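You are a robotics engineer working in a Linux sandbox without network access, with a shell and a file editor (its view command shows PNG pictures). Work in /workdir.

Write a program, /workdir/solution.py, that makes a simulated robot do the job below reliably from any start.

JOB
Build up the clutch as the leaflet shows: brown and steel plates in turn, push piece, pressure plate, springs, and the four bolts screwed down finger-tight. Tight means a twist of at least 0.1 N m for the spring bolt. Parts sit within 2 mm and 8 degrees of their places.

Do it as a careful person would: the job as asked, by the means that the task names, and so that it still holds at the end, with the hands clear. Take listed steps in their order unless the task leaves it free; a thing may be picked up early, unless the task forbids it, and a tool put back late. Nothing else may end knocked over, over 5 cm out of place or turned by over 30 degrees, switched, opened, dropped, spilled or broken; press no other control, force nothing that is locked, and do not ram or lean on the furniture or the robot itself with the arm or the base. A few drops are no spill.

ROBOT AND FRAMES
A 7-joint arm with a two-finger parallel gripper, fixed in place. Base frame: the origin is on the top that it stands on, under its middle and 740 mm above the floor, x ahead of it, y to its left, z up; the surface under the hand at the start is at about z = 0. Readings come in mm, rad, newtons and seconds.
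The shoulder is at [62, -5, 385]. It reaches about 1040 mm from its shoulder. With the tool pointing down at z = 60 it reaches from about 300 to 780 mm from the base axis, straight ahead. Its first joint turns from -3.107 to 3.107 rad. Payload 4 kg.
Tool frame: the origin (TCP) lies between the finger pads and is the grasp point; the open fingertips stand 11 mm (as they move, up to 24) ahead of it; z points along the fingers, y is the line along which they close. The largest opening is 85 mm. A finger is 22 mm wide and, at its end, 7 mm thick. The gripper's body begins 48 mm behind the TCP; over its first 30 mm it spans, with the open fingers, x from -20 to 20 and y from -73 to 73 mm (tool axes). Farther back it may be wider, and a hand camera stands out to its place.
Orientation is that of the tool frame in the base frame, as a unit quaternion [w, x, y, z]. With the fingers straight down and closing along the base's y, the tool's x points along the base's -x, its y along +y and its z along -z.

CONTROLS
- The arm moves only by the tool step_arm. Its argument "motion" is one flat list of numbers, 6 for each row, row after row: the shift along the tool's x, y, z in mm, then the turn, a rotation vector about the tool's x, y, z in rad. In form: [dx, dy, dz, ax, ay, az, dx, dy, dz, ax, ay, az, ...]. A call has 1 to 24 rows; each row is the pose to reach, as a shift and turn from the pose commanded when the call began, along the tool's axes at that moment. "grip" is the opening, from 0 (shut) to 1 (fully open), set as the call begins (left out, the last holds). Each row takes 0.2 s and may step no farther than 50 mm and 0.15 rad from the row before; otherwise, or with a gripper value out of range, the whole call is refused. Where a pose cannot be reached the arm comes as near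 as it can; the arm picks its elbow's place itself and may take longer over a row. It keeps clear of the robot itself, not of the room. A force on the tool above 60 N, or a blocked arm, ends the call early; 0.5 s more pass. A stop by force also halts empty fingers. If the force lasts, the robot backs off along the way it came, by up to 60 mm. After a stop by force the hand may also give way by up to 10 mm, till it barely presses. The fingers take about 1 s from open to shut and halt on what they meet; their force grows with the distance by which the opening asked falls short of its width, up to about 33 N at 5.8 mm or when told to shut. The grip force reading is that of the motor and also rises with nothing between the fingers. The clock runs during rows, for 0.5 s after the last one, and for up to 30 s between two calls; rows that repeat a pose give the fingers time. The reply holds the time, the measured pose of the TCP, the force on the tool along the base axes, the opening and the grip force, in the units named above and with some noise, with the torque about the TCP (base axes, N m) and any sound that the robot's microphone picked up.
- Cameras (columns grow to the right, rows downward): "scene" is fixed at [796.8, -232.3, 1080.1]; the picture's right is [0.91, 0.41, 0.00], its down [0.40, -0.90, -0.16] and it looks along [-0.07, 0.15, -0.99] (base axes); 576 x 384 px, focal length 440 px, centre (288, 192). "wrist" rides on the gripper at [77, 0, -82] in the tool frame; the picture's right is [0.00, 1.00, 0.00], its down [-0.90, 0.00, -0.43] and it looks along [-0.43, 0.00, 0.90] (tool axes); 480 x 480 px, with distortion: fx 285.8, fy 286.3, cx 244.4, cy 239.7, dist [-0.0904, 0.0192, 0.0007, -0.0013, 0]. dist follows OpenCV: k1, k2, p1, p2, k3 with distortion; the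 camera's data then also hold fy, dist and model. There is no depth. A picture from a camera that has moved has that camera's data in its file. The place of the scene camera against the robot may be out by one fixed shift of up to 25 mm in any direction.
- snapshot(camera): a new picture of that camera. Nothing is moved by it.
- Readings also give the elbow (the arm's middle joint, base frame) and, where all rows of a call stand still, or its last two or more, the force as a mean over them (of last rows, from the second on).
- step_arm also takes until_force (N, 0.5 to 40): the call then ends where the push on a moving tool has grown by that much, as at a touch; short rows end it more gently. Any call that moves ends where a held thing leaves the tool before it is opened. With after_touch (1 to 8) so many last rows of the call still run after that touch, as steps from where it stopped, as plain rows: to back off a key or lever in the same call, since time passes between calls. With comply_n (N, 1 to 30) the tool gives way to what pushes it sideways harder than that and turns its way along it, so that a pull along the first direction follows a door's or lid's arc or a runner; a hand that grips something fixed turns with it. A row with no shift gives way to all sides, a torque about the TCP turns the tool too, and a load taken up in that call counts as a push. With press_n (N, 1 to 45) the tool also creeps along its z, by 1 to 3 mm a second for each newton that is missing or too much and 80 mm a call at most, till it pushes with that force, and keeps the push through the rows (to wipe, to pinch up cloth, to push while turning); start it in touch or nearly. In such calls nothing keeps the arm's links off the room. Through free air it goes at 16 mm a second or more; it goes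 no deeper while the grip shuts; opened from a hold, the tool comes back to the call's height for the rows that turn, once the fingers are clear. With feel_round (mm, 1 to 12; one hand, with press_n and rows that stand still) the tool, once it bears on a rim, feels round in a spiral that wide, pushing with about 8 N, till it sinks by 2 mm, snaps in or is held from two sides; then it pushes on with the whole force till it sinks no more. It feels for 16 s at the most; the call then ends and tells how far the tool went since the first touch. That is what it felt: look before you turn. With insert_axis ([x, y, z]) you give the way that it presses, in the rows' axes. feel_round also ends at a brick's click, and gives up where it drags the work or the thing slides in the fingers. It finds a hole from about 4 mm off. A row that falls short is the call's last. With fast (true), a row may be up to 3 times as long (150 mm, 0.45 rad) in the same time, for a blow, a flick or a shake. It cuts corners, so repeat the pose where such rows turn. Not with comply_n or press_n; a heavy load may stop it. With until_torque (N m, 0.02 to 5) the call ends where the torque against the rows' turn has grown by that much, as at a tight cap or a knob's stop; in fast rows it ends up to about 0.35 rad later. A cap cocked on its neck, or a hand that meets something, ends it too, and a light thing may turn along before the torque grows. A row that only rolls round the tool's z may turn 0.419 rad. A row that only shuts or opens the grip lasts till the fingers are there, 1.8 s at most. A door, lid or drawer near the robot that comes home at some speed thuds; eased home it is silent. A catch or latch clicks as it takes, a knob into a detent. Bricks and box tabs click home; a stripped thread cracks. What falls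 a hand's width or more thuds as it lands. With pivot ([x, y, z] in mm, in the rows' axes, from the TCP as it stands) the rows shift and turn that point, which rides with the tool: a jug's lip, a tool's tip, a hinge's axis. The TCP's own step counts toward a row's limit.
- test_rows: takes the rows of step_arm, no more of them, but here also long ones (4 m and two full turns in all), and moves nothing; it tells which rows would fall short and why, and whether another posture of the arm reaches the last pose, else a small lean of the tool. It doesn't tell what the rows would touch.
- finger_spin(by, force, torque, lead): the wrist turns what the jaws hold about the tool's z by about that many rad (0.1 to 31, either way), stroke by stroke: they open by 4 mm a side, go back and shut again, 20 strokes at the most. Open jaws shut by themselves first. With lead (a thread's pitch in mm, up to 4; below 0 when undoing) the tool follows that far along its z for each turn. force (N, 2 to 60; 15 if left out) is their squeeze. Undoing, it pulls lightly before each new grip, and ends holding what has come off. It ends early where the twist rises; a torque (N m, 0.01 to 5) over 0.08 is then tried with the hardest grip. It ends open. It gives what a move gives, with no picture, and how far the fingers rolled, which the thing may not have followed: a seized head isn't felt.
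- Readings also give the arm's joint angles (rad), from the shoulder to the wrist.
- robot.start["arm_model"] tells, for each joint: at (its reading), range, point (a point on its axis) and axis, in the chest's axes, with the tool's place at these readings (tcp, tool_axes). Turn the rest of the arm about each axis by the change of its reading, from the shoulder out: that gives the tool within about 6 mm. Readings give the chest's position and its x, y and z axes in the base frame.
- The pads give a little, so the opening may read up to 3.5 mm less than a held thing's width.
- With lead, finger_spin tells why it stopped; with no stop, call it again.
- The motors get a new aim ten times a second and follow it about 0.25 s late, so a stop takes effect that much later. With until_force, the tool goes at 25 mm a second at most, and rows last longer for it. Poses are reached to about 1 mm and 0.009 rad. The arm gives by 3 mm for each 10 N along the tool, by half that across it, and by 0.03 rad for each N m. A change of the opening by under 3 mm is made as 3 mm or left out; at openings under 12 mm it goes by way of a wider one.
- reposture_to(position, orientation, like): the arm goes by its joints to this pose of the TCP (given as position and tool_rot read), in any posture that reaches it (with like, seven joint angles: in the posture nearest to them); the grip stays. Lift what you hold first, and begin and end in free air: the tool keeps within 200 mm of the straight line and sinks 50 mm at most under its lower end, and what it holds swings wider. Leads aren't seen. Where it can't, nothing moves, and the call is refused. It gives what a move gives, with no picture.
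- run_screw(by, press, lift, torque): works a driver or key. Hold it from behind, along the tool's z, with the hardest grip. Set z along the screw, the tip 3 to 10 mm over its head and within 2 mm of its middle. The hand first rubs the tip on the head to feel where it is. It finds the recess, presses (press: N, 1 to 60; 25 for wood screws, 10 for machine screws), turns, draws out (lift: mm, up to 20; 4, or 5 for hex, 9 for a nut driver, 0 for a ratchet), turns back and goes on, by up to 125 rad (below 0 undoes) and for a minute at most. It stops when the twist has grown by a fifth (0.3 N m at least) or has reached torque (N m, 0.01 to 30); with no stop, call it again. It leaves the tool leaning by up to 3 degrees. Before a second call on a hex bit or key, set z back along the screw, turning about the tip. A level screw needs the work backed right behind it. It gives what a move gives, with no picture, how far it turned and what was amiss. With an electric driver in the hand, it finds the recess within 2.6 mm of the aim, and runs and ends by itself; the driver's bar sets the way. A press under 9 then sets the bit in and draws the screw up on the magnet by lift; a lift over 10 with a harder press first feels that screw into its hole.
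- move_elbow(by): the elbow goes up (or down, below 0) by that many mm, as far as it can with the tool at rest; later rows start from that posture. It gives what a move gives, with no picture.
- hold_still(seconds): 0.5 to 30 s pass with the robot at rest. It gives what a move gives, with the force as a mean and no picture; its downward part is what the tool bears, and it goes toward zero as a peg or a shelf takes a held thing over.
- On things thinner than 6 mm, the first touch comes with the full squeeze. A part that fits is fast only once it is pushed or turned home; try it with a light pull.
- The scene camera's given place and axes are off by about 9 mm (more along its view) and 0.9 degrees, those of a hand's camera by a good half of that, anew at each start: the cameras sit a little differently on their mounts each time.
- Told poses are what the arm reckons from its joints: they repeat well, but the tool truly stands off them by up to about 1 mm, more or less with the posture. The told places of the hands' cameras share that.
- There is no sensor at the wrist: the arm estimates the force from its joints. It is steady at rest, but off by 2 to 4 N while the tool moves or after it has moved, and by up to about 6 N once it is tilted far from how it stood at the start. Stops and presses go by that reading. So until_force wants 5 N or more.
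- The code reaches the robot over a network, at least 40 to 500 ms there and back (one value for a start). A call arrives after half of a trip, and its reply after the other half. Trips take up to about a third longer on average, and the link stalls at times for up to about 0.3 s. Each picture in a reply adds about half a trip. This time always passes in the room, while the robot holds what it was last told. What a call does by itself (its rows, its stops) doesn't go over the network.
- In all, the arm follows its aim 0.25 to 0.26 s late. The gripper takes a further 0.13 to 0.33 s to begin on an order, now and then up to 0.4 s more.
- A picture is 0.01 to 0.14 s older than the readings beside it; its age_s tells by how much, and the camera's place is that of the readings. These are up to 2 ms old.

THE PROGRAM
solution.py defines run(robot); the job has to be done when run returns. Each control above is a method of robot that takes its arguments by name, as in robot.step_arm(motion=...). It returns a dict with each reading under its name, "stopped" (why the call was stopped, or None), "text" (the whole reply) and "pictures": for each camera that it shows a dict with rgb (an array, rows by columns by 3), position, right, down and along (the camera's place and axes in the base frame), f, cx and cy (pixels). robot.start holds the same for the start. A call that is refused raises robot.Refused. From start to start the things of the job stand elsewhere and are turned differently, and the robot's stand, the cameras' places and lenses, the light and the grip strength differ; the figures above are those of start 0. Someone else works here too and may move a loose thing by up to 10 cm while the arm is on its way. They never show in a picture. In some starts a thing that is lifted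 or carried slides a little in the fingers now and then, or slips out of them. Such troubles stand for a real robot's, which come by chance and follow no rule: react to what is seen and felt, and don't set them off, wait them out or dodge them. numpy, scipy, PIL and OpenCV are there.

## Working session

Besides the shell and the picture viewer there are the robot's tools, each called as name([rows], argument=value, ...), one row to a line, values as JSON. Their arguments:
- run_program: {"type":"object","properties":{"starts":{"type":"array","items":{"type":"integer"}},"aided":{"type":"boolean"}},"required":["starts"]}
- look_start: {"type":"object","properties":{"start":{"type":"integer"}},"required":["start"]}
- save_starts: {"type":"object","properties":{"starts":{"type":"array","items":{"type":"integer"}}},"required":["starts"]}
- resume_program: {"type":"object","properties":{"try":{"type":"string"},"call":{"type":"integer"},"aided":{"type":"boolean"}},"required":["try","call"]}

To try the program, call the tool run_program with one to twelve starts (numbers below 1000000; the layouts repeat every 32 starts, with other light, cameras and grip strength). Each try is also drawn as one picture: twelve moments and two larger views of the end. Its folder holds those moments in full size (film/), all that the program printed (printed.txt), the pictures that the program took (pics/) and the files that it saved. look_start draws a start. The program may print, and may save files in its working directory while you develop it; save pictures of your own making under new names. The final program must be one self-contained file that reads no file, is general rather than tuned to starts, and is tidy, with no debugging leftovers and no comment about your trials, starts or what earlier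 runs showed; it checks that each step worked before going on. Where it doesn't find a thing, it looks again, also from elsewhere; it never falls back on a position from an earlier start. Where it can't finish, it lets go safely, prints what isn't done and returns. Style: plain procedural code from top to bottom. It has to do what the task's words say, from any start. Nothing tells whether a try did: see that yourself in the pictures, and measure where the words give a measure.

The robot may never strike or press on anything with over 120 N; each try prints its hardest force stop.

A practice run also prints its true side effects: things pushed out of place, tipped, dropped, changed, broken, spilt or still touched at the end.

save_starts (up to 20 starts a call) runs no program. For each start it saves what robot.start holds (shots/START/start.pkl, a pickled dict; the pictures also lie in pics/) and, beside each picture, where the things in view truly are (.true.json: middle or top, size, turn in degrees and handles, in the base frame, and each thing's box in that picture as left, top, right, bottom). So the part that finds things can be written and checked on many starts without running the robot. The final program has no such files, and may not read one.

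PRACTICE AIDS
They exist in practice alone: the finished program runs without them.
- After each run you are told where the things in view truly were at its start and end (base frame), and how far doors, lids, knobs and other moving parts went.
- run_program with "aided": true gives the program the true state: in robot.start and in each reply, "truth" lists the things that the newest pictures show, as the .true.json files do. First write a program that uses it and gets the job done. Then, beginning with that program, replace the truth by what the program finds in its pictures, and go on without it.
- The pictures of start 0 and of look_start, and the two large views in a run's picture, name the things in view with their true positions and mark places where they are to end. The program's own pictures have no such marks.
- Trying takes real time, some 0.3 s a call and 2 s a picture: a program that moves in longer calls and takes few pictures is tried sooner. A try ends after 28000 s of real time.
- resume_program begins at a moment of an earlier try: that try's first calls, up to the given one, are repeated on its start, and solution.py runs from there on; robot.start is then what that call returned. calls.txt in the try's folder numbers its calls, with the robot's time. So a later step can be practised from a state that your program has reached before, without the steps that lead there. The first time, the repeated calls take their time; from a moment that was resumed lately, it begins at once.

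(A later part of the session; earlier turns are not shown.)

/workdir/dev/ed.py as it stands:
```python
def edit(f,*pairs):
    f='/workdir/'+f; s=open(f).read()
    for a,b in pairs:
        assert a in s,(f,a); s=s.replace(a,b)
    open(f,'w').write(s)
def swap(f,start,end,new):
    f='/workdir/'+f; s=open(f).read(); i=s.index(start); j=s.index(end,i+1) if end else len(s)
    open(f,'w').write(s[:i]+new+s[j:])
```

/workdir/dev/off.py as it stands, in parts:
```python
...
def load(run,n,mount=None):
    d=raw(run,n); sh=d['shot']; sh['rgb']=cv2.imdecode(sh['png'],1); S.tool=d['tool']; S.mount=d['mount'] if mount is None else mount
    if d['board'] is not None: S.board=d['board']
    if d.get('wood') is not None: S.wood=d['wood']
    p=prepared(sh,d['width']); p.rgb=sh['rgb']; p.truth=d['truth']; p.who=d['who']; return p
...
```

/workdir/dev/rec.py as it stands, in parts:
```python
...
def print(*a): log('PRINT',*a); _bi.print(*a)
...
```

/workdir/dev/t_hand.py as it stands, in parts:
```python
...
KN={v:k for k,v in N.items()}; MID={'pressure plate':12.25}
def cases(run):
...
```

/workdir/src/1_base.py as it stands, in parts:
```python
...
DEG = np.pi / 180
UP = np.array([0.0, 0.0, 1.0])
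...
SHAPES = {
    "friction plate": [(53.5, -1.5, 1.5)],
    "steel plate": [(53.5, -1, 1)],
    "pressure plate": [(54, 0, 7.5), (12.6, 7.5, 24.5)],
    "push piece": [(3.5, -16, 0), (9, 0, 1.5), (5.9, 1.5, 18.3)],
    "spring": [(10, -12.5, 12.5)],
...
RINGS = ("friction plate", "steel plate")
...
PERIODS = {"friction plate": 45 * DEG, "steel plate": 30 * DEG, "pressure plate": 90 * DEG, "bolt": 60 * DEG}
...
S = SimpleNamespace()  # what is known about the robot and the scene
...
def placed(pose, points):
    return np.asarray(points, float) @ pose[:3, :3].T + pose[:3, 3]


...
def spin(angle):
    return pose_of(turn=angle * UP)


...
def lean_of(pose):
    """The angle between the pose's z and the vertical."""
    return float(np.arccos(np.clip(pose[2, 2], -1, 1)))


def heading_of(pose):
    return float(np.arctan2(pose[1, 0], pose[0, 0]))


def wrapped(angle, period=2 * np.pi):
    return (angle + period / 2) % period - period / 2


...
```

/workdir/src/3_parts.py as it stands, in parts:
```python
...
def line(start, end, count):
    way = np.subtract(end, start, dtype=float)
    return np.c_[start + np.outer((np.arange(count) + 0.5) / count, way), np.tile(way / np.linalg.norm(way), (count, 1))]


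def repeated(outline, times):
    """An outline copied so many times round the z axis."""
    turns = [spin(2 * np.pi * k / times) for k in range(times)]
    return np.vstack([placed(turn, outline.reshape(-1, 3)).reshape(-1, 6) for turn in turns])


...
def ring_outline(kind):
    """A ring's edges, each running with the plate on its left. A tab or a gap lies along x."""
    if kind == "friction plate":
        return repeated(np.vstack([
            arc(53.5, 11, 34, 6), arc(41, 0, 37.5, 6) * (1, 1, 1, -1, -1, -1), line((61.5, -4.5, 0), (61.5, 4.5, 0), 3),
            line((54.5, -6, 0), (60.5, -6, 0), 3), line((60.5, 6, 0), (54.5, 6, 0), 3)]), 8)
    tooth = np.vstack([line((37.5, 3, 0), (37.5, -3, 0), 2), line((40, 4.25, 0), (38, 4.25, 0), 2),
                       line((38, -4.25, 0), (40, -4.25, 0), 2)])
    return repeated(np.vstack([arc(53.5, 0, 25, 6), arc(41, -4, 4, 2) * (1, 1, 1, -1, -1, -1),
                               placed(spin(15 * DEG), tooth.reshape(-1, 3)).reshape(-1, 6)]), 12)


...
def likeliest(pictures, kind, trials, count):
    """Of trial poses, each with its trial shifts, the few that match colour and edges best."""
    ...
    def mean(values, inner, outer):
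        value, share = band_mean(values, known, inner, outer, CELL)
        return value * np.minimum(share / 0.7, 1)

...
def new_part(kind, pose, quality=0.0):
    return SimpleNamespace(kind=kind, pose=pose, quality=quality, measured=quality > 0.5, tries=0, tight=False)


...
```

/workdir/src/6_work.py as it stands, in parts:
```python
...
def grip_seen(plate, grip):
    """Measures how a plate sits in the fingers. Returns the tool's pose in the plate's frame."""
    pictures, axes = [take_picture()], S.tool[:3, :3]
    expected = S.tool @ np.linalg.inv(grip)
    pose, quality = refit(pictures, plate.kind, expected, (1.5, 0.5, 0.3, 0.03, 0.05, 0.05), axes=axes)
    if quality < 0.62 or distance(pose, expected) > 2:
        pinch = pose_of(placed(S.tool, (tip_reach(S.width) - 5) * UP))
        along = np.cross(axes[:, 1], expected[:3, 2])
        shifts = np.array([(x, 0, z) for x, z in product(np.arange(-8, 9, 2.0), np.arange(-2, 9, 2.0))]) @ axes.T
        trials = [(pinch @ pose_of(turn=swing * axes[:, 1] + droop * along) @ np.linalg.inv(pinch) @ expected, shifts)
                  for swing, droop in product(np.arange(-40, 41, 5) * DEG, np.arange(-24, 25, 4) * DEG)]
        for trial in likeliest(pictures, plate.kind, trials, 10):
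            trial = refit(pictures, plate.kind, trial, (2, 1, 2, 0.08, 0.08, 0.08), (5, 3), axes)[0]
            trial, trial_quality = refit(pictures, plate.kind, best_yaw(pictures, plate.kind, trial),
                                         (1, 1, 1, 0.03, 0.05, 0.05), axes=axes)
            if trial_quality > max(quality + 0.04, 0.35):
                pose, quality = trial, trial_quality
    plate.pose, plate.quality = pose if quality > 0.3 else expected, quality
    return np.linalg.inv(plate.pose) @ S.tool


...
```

View /workdir/v/a.png

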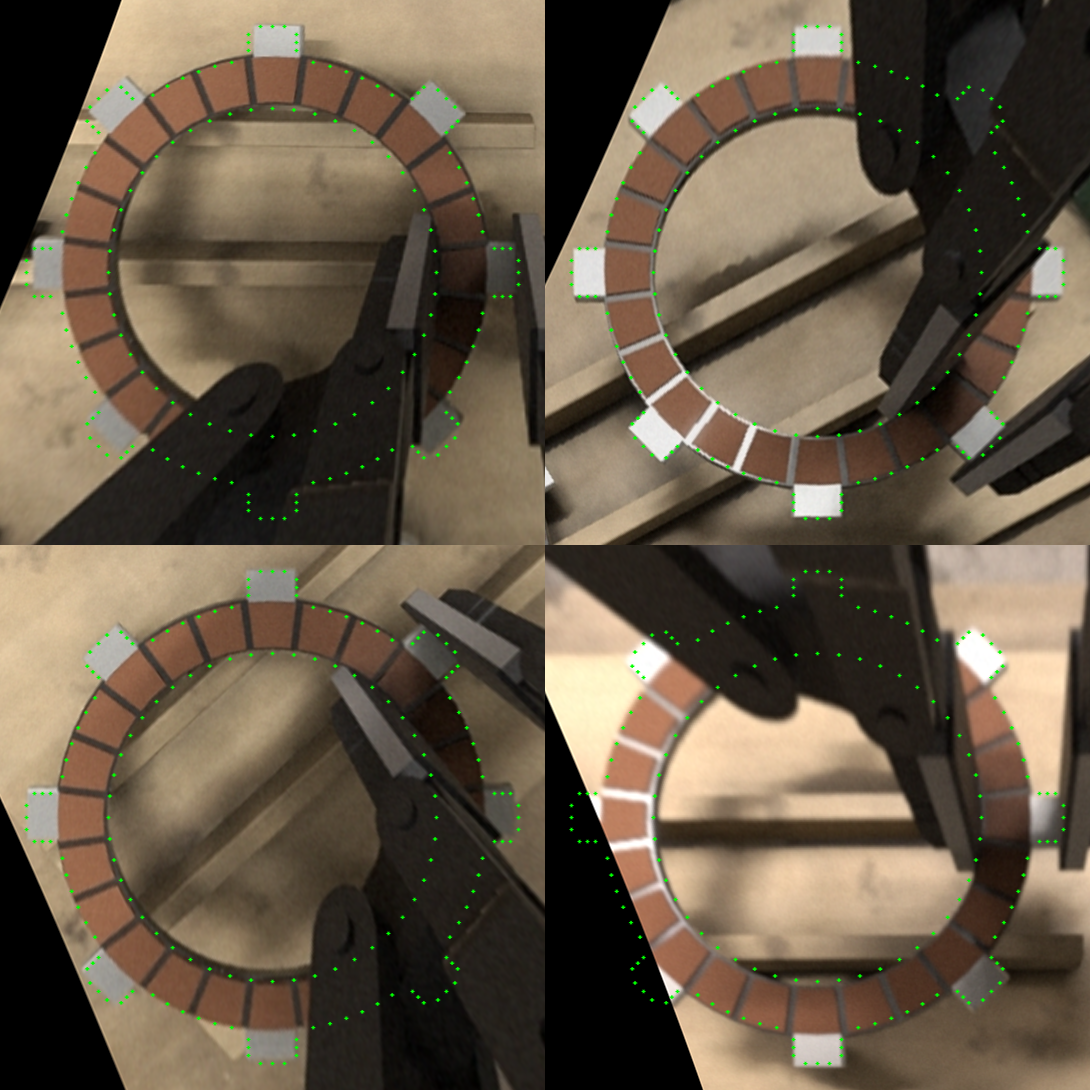

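```bash
cd /workdir; export OMP_NUM_THREADS=1; cat > dev/t_hand3.py <<'E'
__name__='x'
exec(open('/workdir/dev/t_hand.py').read())
import pickle
if os.environ.get('X'): exec(open(os.environ['X']).read())
R={}
for run in [r for r in sorted(os.listdir('/workdir/runs')) if r[:3]=='021']:
    last=None
    for n,kind,g0,q0,e0,L0 in cases(run):
        if last is None or last[0] is not g0: last=[g0,g0]
        p=load(run,n); take_picture=lambda: p; part=new_part(kind,None); c0=placed(S.tool@np.linalg.inv(g0),MID.get(kind,0)*UP)
        g=grip_seen(part,last[1]); last[1]=g if g is not None else last[1]
        c=placed(part.pose,MID.get(kind,0)*UP); t=min((t for t in p.truth if t['name']==KN[kind]),key=lambda t:np.linalg.norm(t['centre']-c))
        e=c-t['centre']; dy=wrapped(heading_of(part.pose)-t['yaw']*DEG,PERIODS[kind])/DEG
        if L0<30: R.setdefault((kind[:5],'moved' if L0>2 else 'tilted' if 180-lean_of(S.tool)/DEG>25 else 'down'),[]).append((np.hypot(*e[:2]),np.hypot(*(c0-t['centre'])[:2]),part.quality,abs(dy),abs(lean_of(part.pose)/DEG-L0)))
        else: print('wild q',round(part.quality,2),end=' ')
print()
for k,v in sorted(R.items()): v=np.array(v); print(k,len(v),'xy rms %.2f'%np.sqrt((v[:,0]**2).mean()),'>2:',(v[:,0]>2).sum(),'| blind rms %.2f'%np.sqrt((v[:,1]**2).mean()),(v[:,1]>2).sum(),'| q',np.percentile(v[:,2],[0,10,50]),'yaw>3:',(v[:,3]>3).sum(),'lean>2.5:',(v[:,4]>2.5).sum())
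E
sed -i 's/arc(53.5, 11, 34, 6), arc(41, 0, 37.5, 6)/arc(53.7, 11, 34, 6), arc(41.3, 0, 37.5, 6)/' src/3_parts.py
cat > /tmp/old.py <<'E'
_o=outline_of
def outline_of(kind,eye):
    if kind not in RINGS: return _o(kind,eye)
    edges = ring_outline(kind).copy()
    wall_hidden = np.cross(edges[:, 3:], eye - edges[:, :3])[:, 2] > 0
    edges[:, 2] = np.sign(eye[2]) * SHAPES[kind][0][2] * wall_hidden
    return edges
E
(python3 dev/t_hand3.py > /tmp/o1 &  X=/tmp/old.py python3 dev/t_hand3.py > /tmp/o2; wait); cat /tmp/o1 /tmp/o2
```

```text
wild q 0.43 wild q 0.44 wild q 0.4 wild q 0.46 wild q 0.42 
('frict', 'down') 65 xy rms 1.14 >2: 3 | blind rms 1.03 1 | q [0.48 0.54 0.63] yaw>3: 1 lean>2.5: 5
('frict', 'moved') 5 xy rms 0.65 >2: 0 | blind rms 4.98 2 | q [0.48 0.5  0.54] yaw>3: 0 lean>2.5: 0
('frict', 'tilted') 20 xy rms 1.61 >2: 3 | blind rms 0.91 0 | q [0.42 0.46 0.58] yaw>3: 0 lean>2.5: 0
('press', 'down') 30 xy rms 0.77 >2: 0 | blind rms 0.79 0 | q [0.64 0.66 0.74] yaw>3: 0 lean>2.5: 0
('steel', 'down') 30 xy rms 0.94 >2: 0 | blind rms 1.88 7 | q [0.57 0.6  0.68] yaw>3: 0 lean>2.5: 0
('steel', 'moved') 20 xy rms 8.91 >2: 18 | blind rms 10.00 20 | q [0.4  0.43 0.49] yaw>3: 10 lean>2.5: 11
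('steel', 'tilted') 33 xy rms 1.06 >2: 0 | blind rms 2.44 6 | q [0.48 0.58 0.77] yaw>3: 2 lean>2.5: 1
wild q 0.43 wild q 0.42 wild q 0.45 wild q 0.5 wild q 0.42 
('frict', 'down') 65 xy rms 1.07 >2: 1 | blind rms 1.03 1 | q [0.46 0.58 0.66] yaw>3: 0 lean>2.5: 1
('frict', 'moved') 5 xy rms 1.23 >2: 1 | blind rms 4.98 2 | q [0.48 0.48 0.54] yaw>3: 0 lean>2.5: 0
('frict', 'tilted') 20 xy rms 1.80 >2: 5 | blind rms 0.91 0 | q [0.51 0.53 0.6 ] yaw>3: 0 lean>2.5: 0
('press', 'down') 30 xy rms 0.77 >2: 0 | blind rms 0.79 0 | q [0.64 0.66 0.74] yaw>3: 0 lean>2.5: 0
('steel', 'down') 30 xy rms 0.99 >2: 1 | blind rms 1.88 7 | q [0.57 0.65 0.7 ] yaw>3: 0 lean>2.5: 0
('steel', 'moved') 20 xy rms 4.07 >2: 11 | blind rms 10.00 20 | q [0.43 0.46 0.53] yaw>3: 10 lean>2.5: 2
('steel', 'tilted') 33 xy rms 1.28 >2: 2 | blind rms 2.44 6 | q [0.47 0.63 0.77] yaw>3: 2 lean>2.5: 0
```

```bash
cd /workdir; export OMP_NUM_THREADS=1; cat > /tmp/gr.py <<'E'
_o2=outline_of
_G=repeated(placed(spin(7.5*DEG),np.vstack([line((42.5,.8,1.5),(52.5,.8,1.5),2),line((42.5,-.8,1.5),(52.5,-.8,1.5),2)]).reshape(-1,3)).reshape(-1,6),24); _G[:,5]=0
def outline_of(kind,eye):
    o=_o2(kind,eye)
    return np.vstack([o,_G]) if kind=='friction plate' else o
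E
cat /tmp/old.py /tmp/gr.py > /tmp/gr2.py
(X=/tmp/gr.py python3 dev/t_hand3.py > /tmp/o1 &  X=/tmp/gr2.py python3 dev/t_hand3.py > /tmp/o2; wait); grep frict /tmp/o1 /tmp/o2
```

```text
/tmp/o1:('frict', 'down') 65 xy rms 1.02 >2: 1 | blind rms 1.03 1 | q [0.49 0.54 0.67] yaw>3: 0 lean>2.5: 0
/tmp/o1:('frict', 'moved') 5 xy rms 0.86 >2: 0 | blind rms 4.98 2 | q [0.53 0.54 0.54] yaw>3: 0 lean>2.5: 0
/tmp/o1:('frict', 'tilted') 20 xy rms 1.77 >2: 7 | blind rms 0.91 0 | q [0.44 0.54 0.64] yaw>3: 0 lean>2.5: 0
/tmp/o2:('frict', 'down') 65 xy rms 1.06 >2: 2 | blind rms 1.03 1 | q [0.5  0.58 0.71] yaw>3: 0 lean>2.5: 0
/tmp/o2:('frict', 'moved') 5 xy rms 0.96 >2: 0 | blind rms 4.98 2 | q [0.48 0.48 0.57] yaw>3: 0 lean>2.5: 0
/tmp/o2:('frict', 'tilted') 20 xy rms 1.53 >2: 5 | blind rms 0.91 0 | q [0.48 0.5  0.59] yaw>3: 0 lean>2.5: 0
```

```bash
cd /workdir; export OMP_NUM_THREADS=1; python3 - <<'E'
exec(open('/workdir/dev/ed.py').read())
edit('src/6_work.py',('''        for trial in likeliest(pictures, plate.kind, trials, 10):''','''        least = max(quality + 0.1, 0.35)
        for trial in likeliest(pictures, plate.kind, trials, 10):'''),
('''            if trial_quality > max(quality + 0.04, 0.35):
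                pose, quality = trial, trial_quality
''','''            if trial_quality > least:
                pose, quality, least = trial, trial_quality, trial_quality
'''))
E
(python3 dev/t_hand3.py > /tmp/o1 &  X=/tmp/old.py python3 dev/t_hand3.py > /tmp/o2; wait); cat /tmp/o1 /tmp/o2
```

```text
wild q 0.37 wild q 0.46 wild q 0.55 wild q 0.45 wild q 0.54 
('frict', 'down') 65 xy rms 1.19 >2: 4 | blind rms 1.03 1 | q [0.46 0.51 0.62] yaw>3: 0 lean>2.5: 8
('frict', 'moved') 5 xy rms 0.82 >2: 0 | blind rms 4.98 2 | q [0.48 0.5  0.54] yaw>3: 0 lean>2.5: 0
('frict', 'tilted') 20 xy rms 1.33 >2: 1 | blind rms 0.91 0 | q [0.39 0.42 0.56] yaw>3: 0 lean>2.5: 0
('press', 'down') 30 xy rms 0.77 >2: 0 | blind rms 0.79 0 | q [0.61 0.65 0.74] yaw>3: 0 lean>2.5: 0
('steel', 'down') 30 xy rms 1.06 >2: 1 | blind rms 1.88 7 | q [0.57 0.58 0.68] yaw>3: 0 lean>2.5: 0
('steel', 'moved') 20 xy rms 10.68 >2: 13 | blind rms 10.00 20 | q [0.36 0.4  0.5 ] yaw>3: 12 lean>2.5: 10
('steel', 'tilted') 33 xy rms 1.15 >2: 1 | blind rms 2.44 6 | q [0.46 0.55 0.77] yaw>3: 2 lean>2.5: 0
wild q 0.37 wild q 0.46 wild q 0.55 wild q 0.45 wild q 0.54 
('frict', 'down') 65 xy rms 1.02 >2: 1 | blind rms 1.03 1 | q [0.46 0.55 0.65] yaw>3: 0 lean>2.5: 0
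('frict', 'moved') 5 xy rms 1.07 >2: 0 | blind rms 4.98 2 | q [0.48 0.48 0.55] yaw>3: 0 lean>2.5: 1
('frict', 'tilted') 20 xy rms 1.49 >2: 2 | blind rms 0.91 0 | q [0.51 0.52 0.57] yaw>3: 0 lean>2.5: 0
('press', 'down') 30 xy rms 0.77 >2: 0 | blind rms 0.79 0 | q [0.61 0.65 0.74] yaw>3: 0 lean>2.5: 0
('steel', 'down') 30 xy rms 1.14 >2: 2 | blind rms 1.88 7 | q [0.57 0.58 0.69] yaw>3: 0 lean>2.5: 0
('steel', 'moved') 20 xy rms 8.90 >2: 15 | blind rms 10.00 20 | q [0.35 0.43 0.48] yaw>3: 10 lean>2.5: 11
('steel', 'tilted') 33 xy rms 1.22 >2: 2 | blind rms 2.44 6 | q [0.43 0.64 0.77] yaw>3: 0 lean>2.5: 0
```

```bash
cd /workdir; for s in 1 6 9 24 31; do echo == $s; grep -n -i "left the tool" runs/021_start$s/rec.txt | sed -e 's/ q \[.*\] \[/ [/' | cut -c1-230; grep -A3 "CARRY FAILED" runs/021_start$s/log.txt | grep -v SURVEY | grep -v plan | cut -c1-130; done
```

```text
== 1
94:94 171.6 step_arm move<carry<g<advance {} [488.4  66.5 128.4] w 0.0 F [-0.8, 1.9, 1.5] ['stopped in row 11: the held thing left the tool; the commanded pose is now the measured one']
195:195 329.6 step_arm move<carry<g<advance {} [453.1  94.8 114.9] w 0.0 F [-1.9, 1.0, 1.7] ['stopped in row 15: the held thing left the tool; the commanded pose is now the measured one']
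[94 172s p30]   CARRY FAILED steel  [ 56.  -46.2 110.6] L0 y2 q0.78 |err [  16.5 -159.3   64.7] L0 y-4
[117 217s p40]  exam True steel  [ 97.3 -81.4  18.5] L7 y13 q0.80 |err [ 0.1  0.8 -1.3] L6 y0
--
[195 330s p56]   CARRY FAILED steel  [101.8 -44.4  92. ] L0 y-2 q0.71 |err [-40.2 103.7  41.2] L0 y-2
[218 370s p66]  exam True steel  [121.1 -52.5  23.6] L12 y-8 q0.93 |err [-0.2  1.1 -1.3] L12 y1
== 6
465:465 684.6 step_arm move<carry<g<advance {} [598.4  30.1 110.2] w 0.0 F [-0.4, -0.7, -1.1] ['stopped in row 7: the held thing left the tool; the commanded pose is now the measured one']
[335 504s p89]   CARRY FAILED pressu [178.9   8.1  52.1] L0 y-0 q0.84 |err [-0.6  0.3  7.7] L0 y-0
[360 548s p100]  exam True pressu [179.4   8.4  22.7] L0 y-0 q0.92 |err [-0.2  1.6  0.3] L0 y-0
--
[465 685s p123]   CARRY FAILED spring [-52.2 -81.2  83.8] L0 y-0 q0.83 |err [-33.7 -62.2  -3.9] L0 y-0
[492 728s p135]  exam True spring [ -57.5 -101.    25. ] L0 y-0 q0.82 |err [-0.   1.1 -0.7] L0 y0
== 9
135:135 246.9 step_arm move<carry<g<advance {} [441.   58.1  66.3] w 0.0 F [-1.7, -0.6, -0.8] ['stopped in row 9: the held thing left the tool; the commanded pose is now the measured one']
[135 247s p39]   CARRY FAILED fricti [-173.3  -88.    45.7] L0 y4 q0.67 |err [  6.8 -96.5  21.2] L0 y21
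[162 303s p51]  exam True fricti [-223.6 -109.3   23.1] L8 y-7 q0.83 |err [ 0.5 -0.8  0.6] L8 y0
== 24
544:544 1124.7 step_arm move<carry<g<advance {} [705.3 -19.7  82.2] w 0.0 F [0.7, -0.5, 2.0] ['stopped in row 5: the held thing left the tool; the commanded pose is now the measured one']
[544 1125s p124]   CARRY FAILED bolt [  54.8 -179.9   54.5] L0 y-1 q0.79 |err [-21.7  63.2  39. ] L0 y7
[572 1164s p137]  exam True bolt [  38.5 -208.2   38.6] L115 y-27 q0.68 |err [0.5 0.8 0. ] L115 y4
== 31
180:180 313.3 step_arm move<carry<g<advance {} [368.6 331.4  53.6] w 0.0 F [1.1, 1.0, -1.1] ['stopped in row 3: the held thing left the tool; the commanded pose is now the measured one']
316:316 531.5 step_arm move<carry<g<advance {} [ 657.4 -182.1   64.5] w 0.0 F [1.5, 0.4, -0.9] ['stopped in row 6: the held thing left the tool; the commanded pose is now the measured one']
[180 313s p47]   CARRY FAILED steel  [ 329.3 -146.7   30.3] L0 y-10 q0.82 |err [ 0.3 -1.5  6.9] L0 y-1
[205 360s p58]  exam True steel  [ 333.3 -150.3   23. ] L0 y-8 q0.91 |err [ 0.  -0.3 -0.4] L0 y-0
--
[316 532s p81]   CARRY FAILED fricti [-244.4    5.2   47.7] L0 y-2 q0.71 |err [-58.4  62.4   1.3] L0 y1
[341 583s p92]  exam True fricti [-287.4    5.9   24.1] L0 y-2 q0.83 |err [-0.4  0.4 -0.2] L0 y-0
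```

```bash
cd /workdir; grep -h finger_spin runs/021_start{13,9}/rec.txt | sed -e 's/ q \[.*\] \[/ [/' -e "s/finger_spin.*1.25}//" | cut -c1-330; grep -h -i "lower\|SCREWED" runs/021_start13/log.txt | cut -c1-100
```

```text
534 823.4  [669.1 127.6 131.4] w 20.0 F [-0.2, 0.1, 0.9] ['fingers rolled: 15.01', 'strokes: 6']
535 894.9  [669.3 128.1 128. ] w 20.0 F [0.3, 0.4, 0.1] ['fingers rolled: 15.708', 'strokes: 6']
536 935.1  [669.1 127.9 126.9] w 20.5 F [-0.7, 0.4, 0.2] ['fingers rolled: 5.061', 'strokes: 4', 'stopped: it turns too hard, or the strokes slip, at about 0.12 N m']
551 967.8  [668.3 128.  128.1] w 20.0 F [0.8, 0.7, -0.3] ['fingers rolled: 0.035', 'strokes: 2', 'stopped: the twist at the wrist rose to the torque asked for']
581 1067.8  [633.1  91.8 129.9] w 20.0 F [0.6, 1.3, 0.0] ['fingers rolled: 15.708', 'strokes: 6']
582 1139.6  [633.1  92.  127.5] w 20.0 F [1.3, 0.2, 0.3] ['fingers rolled: 15.708', 'strokes: 6']
583 1179.0  [632.5  91.  125.6] w 20.5 F [0.7, 0.5, 0.5] ['fingers rolled: 4.608', 'strokes: 4', 'stopped: it turns too hard, or the strokes slip, at about 0.13 N m']
592 1205.1  [631.9  92.2 127.4] w 23.2 F [0.6, 0.4, 0.8] ['fingers rolled: 0.035', 'strokes: 2', 'stopped: the twist at the wrist rose to the torque asked for']
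624 1310.1  [632.7 128.1 129.7] w 20.0 F [-0.3, 0.6, -0.3] ['fingers rolled: 14.661', 'strokes: 6']
625 1369.8  [632.9 128.  127.4] w 20.0 F [1.1, 0.8, 1.0] ['fingers rolled: 12.566', 'strokes: 5']
626 1433.6  [632.7 128.2 125.8] w 20.0 F [-0.3, 0.0, 0.2] ['fingers rolled: 10.559', 'strokes: 6', 'stopped: the twist at the wrist rose to the torque asked for']
669 1563.0  [668.5  92.3 130.8] w 20.0 F [0.5, 0.8, 0.5] ['fingers rolled: 15.708', 'strokes: 6']
670 1634.3  [668.4  92.1 127.6] w 20.0 F [0.9, -0.2, -0.2] ['fingers rolled: 15.708', 'strokes: 6']
671 1674.1  [668.9  92.7 126.8] w 20.5 F [-0.2, 0.2, 0.7] ['fingers rolled: 5.585', 'strokes: 4', 'stopped: it turns too hard, or the strokes slip, at about 0.14 N m']
680 1702.1  [668.   92.4 127.3] w 21.9 F [0.2, 0.8, 0.2] ['fingers rolled: 0.192', 'strokes: 2', 'stopped: the twist at the wrist rose to the torque asked for']
538 946.2  [667.7 127.9 131.1] w 19.8 F [-0.2, 0.0, -3.4] ['fingers rolled: 15.533', 'strokes: 6']
539 1018.3  [667.8 127.8 127.3] w 19.8 F [1.0, 0.4, -4.4] ['fingers rolled: 15.708', 'strokes: 6']
540 1058.8  [668.1 128.1 125.9] w 20.5 F [1.1, -1.2, -3.6] ['fingers rolled: 4.608', 'strokes: 4', 'stopped: it turns too hard, or the strokes slip, at about 0.14 N m']
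554 1091.5  [668.2 127.7 126.3] w 21.7 F [-0.1, -1.5, -2.6] ['fingers rolled: 0.559', 'strokes: 2', 'stopped: the twist at the wrist rose to the torque asked for']
582 1196.5  [631.7  92.1 130.1] w 22.4 F [0.5, 1.1, -3.2] ['fingers rolled: 14.661', 'strokes: 6']
583 1268.5  [631.4  92.2 126.4] w 22.4 F [1.6, -1.6, -2.0] ['fingers rolled: 15.708', 'strokes: 6']
584 1321.3  [632.1  92.  125.6] w 22.8 F [0.2, -0.6, -1.9] ['fingers rolled: 6.772', 'strokes: 5', 'stopped: the twist at the wrist rose to the torque asked for']
618 1434.5  [632.  127.9 130.9] w 20.5 F [-0.2, -0.8, -3.8] ['fingers rolled: 15.708', 'strokes: 6']
619 1506.5  [631.6 127.7 127.5] w 22.4 F [0.7, -0.1, -3.1] ['fingers rolled: 15.708', 'strokes: 6']
620 1558.9  [632.3 127.6 126.6] w 22.8 F [0.1, -0.3, -3.6] ['fingers rolled: 7.575', 'strokes: 5', 'stopped: the twist at the wrist rose to the torque asked for']
665 1695.9  [668.   91.5 130.5] w 20.9 F [-1.3, -0.8, -3.8] ['fingers rolled: 15.551', 'strokes: 7']
666 1755.5  [667.9  91.8 128.1] w 19.8 F [-0.3, -0.6, -1.9] ['fingers rolled: 12.566', 'strokes: 5']
667 1809.6  [667.9  92.  125.1] w 20.1 F [0.0, -1.6, -3.5] ['fingers rolled: 8.727', 'strokes: 5', 'stopped: it turns too hard, or the strokes slip, at about 0.10 N m']
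676 1840.2  [668.   91.4 126.5] w 20.9 F [0.4, 0.0, -2.9] ['fingers rolled: 0.384', 'strokes: 2', 'stopped: the twist at the wrist rose to the torque asked for']
[514 736s p116]   lower False -0.6
[525 750s p116]   lower False -0.6
[533 762s p116]   lower True -0.5
[537 937s p116]   SCREWED True False [18.38 18.05 99.94]
[552 969s p116]   SCREWED True True [18.   18.   99.74]
[580 1006s p120]   lower True -0.7
[584 1181s p120]   SCREWED True False [-17.33 -18.11  98.19]
[593 1206s p120]   SCREWED True True [-18.  -18.   99.1]
[623 1250s p124]   lower True 0.4
[627 1435s p124]   SCREWED True True [-17.14  17.9   99.55]
[655 1482s p128]   lower True -0.4
[672 1675s p128]   SCREWED True False [ 18.   -18.    98.67]
[681 1704s p128]   SCREWED True True [ 18.  -18.   99.2]
```

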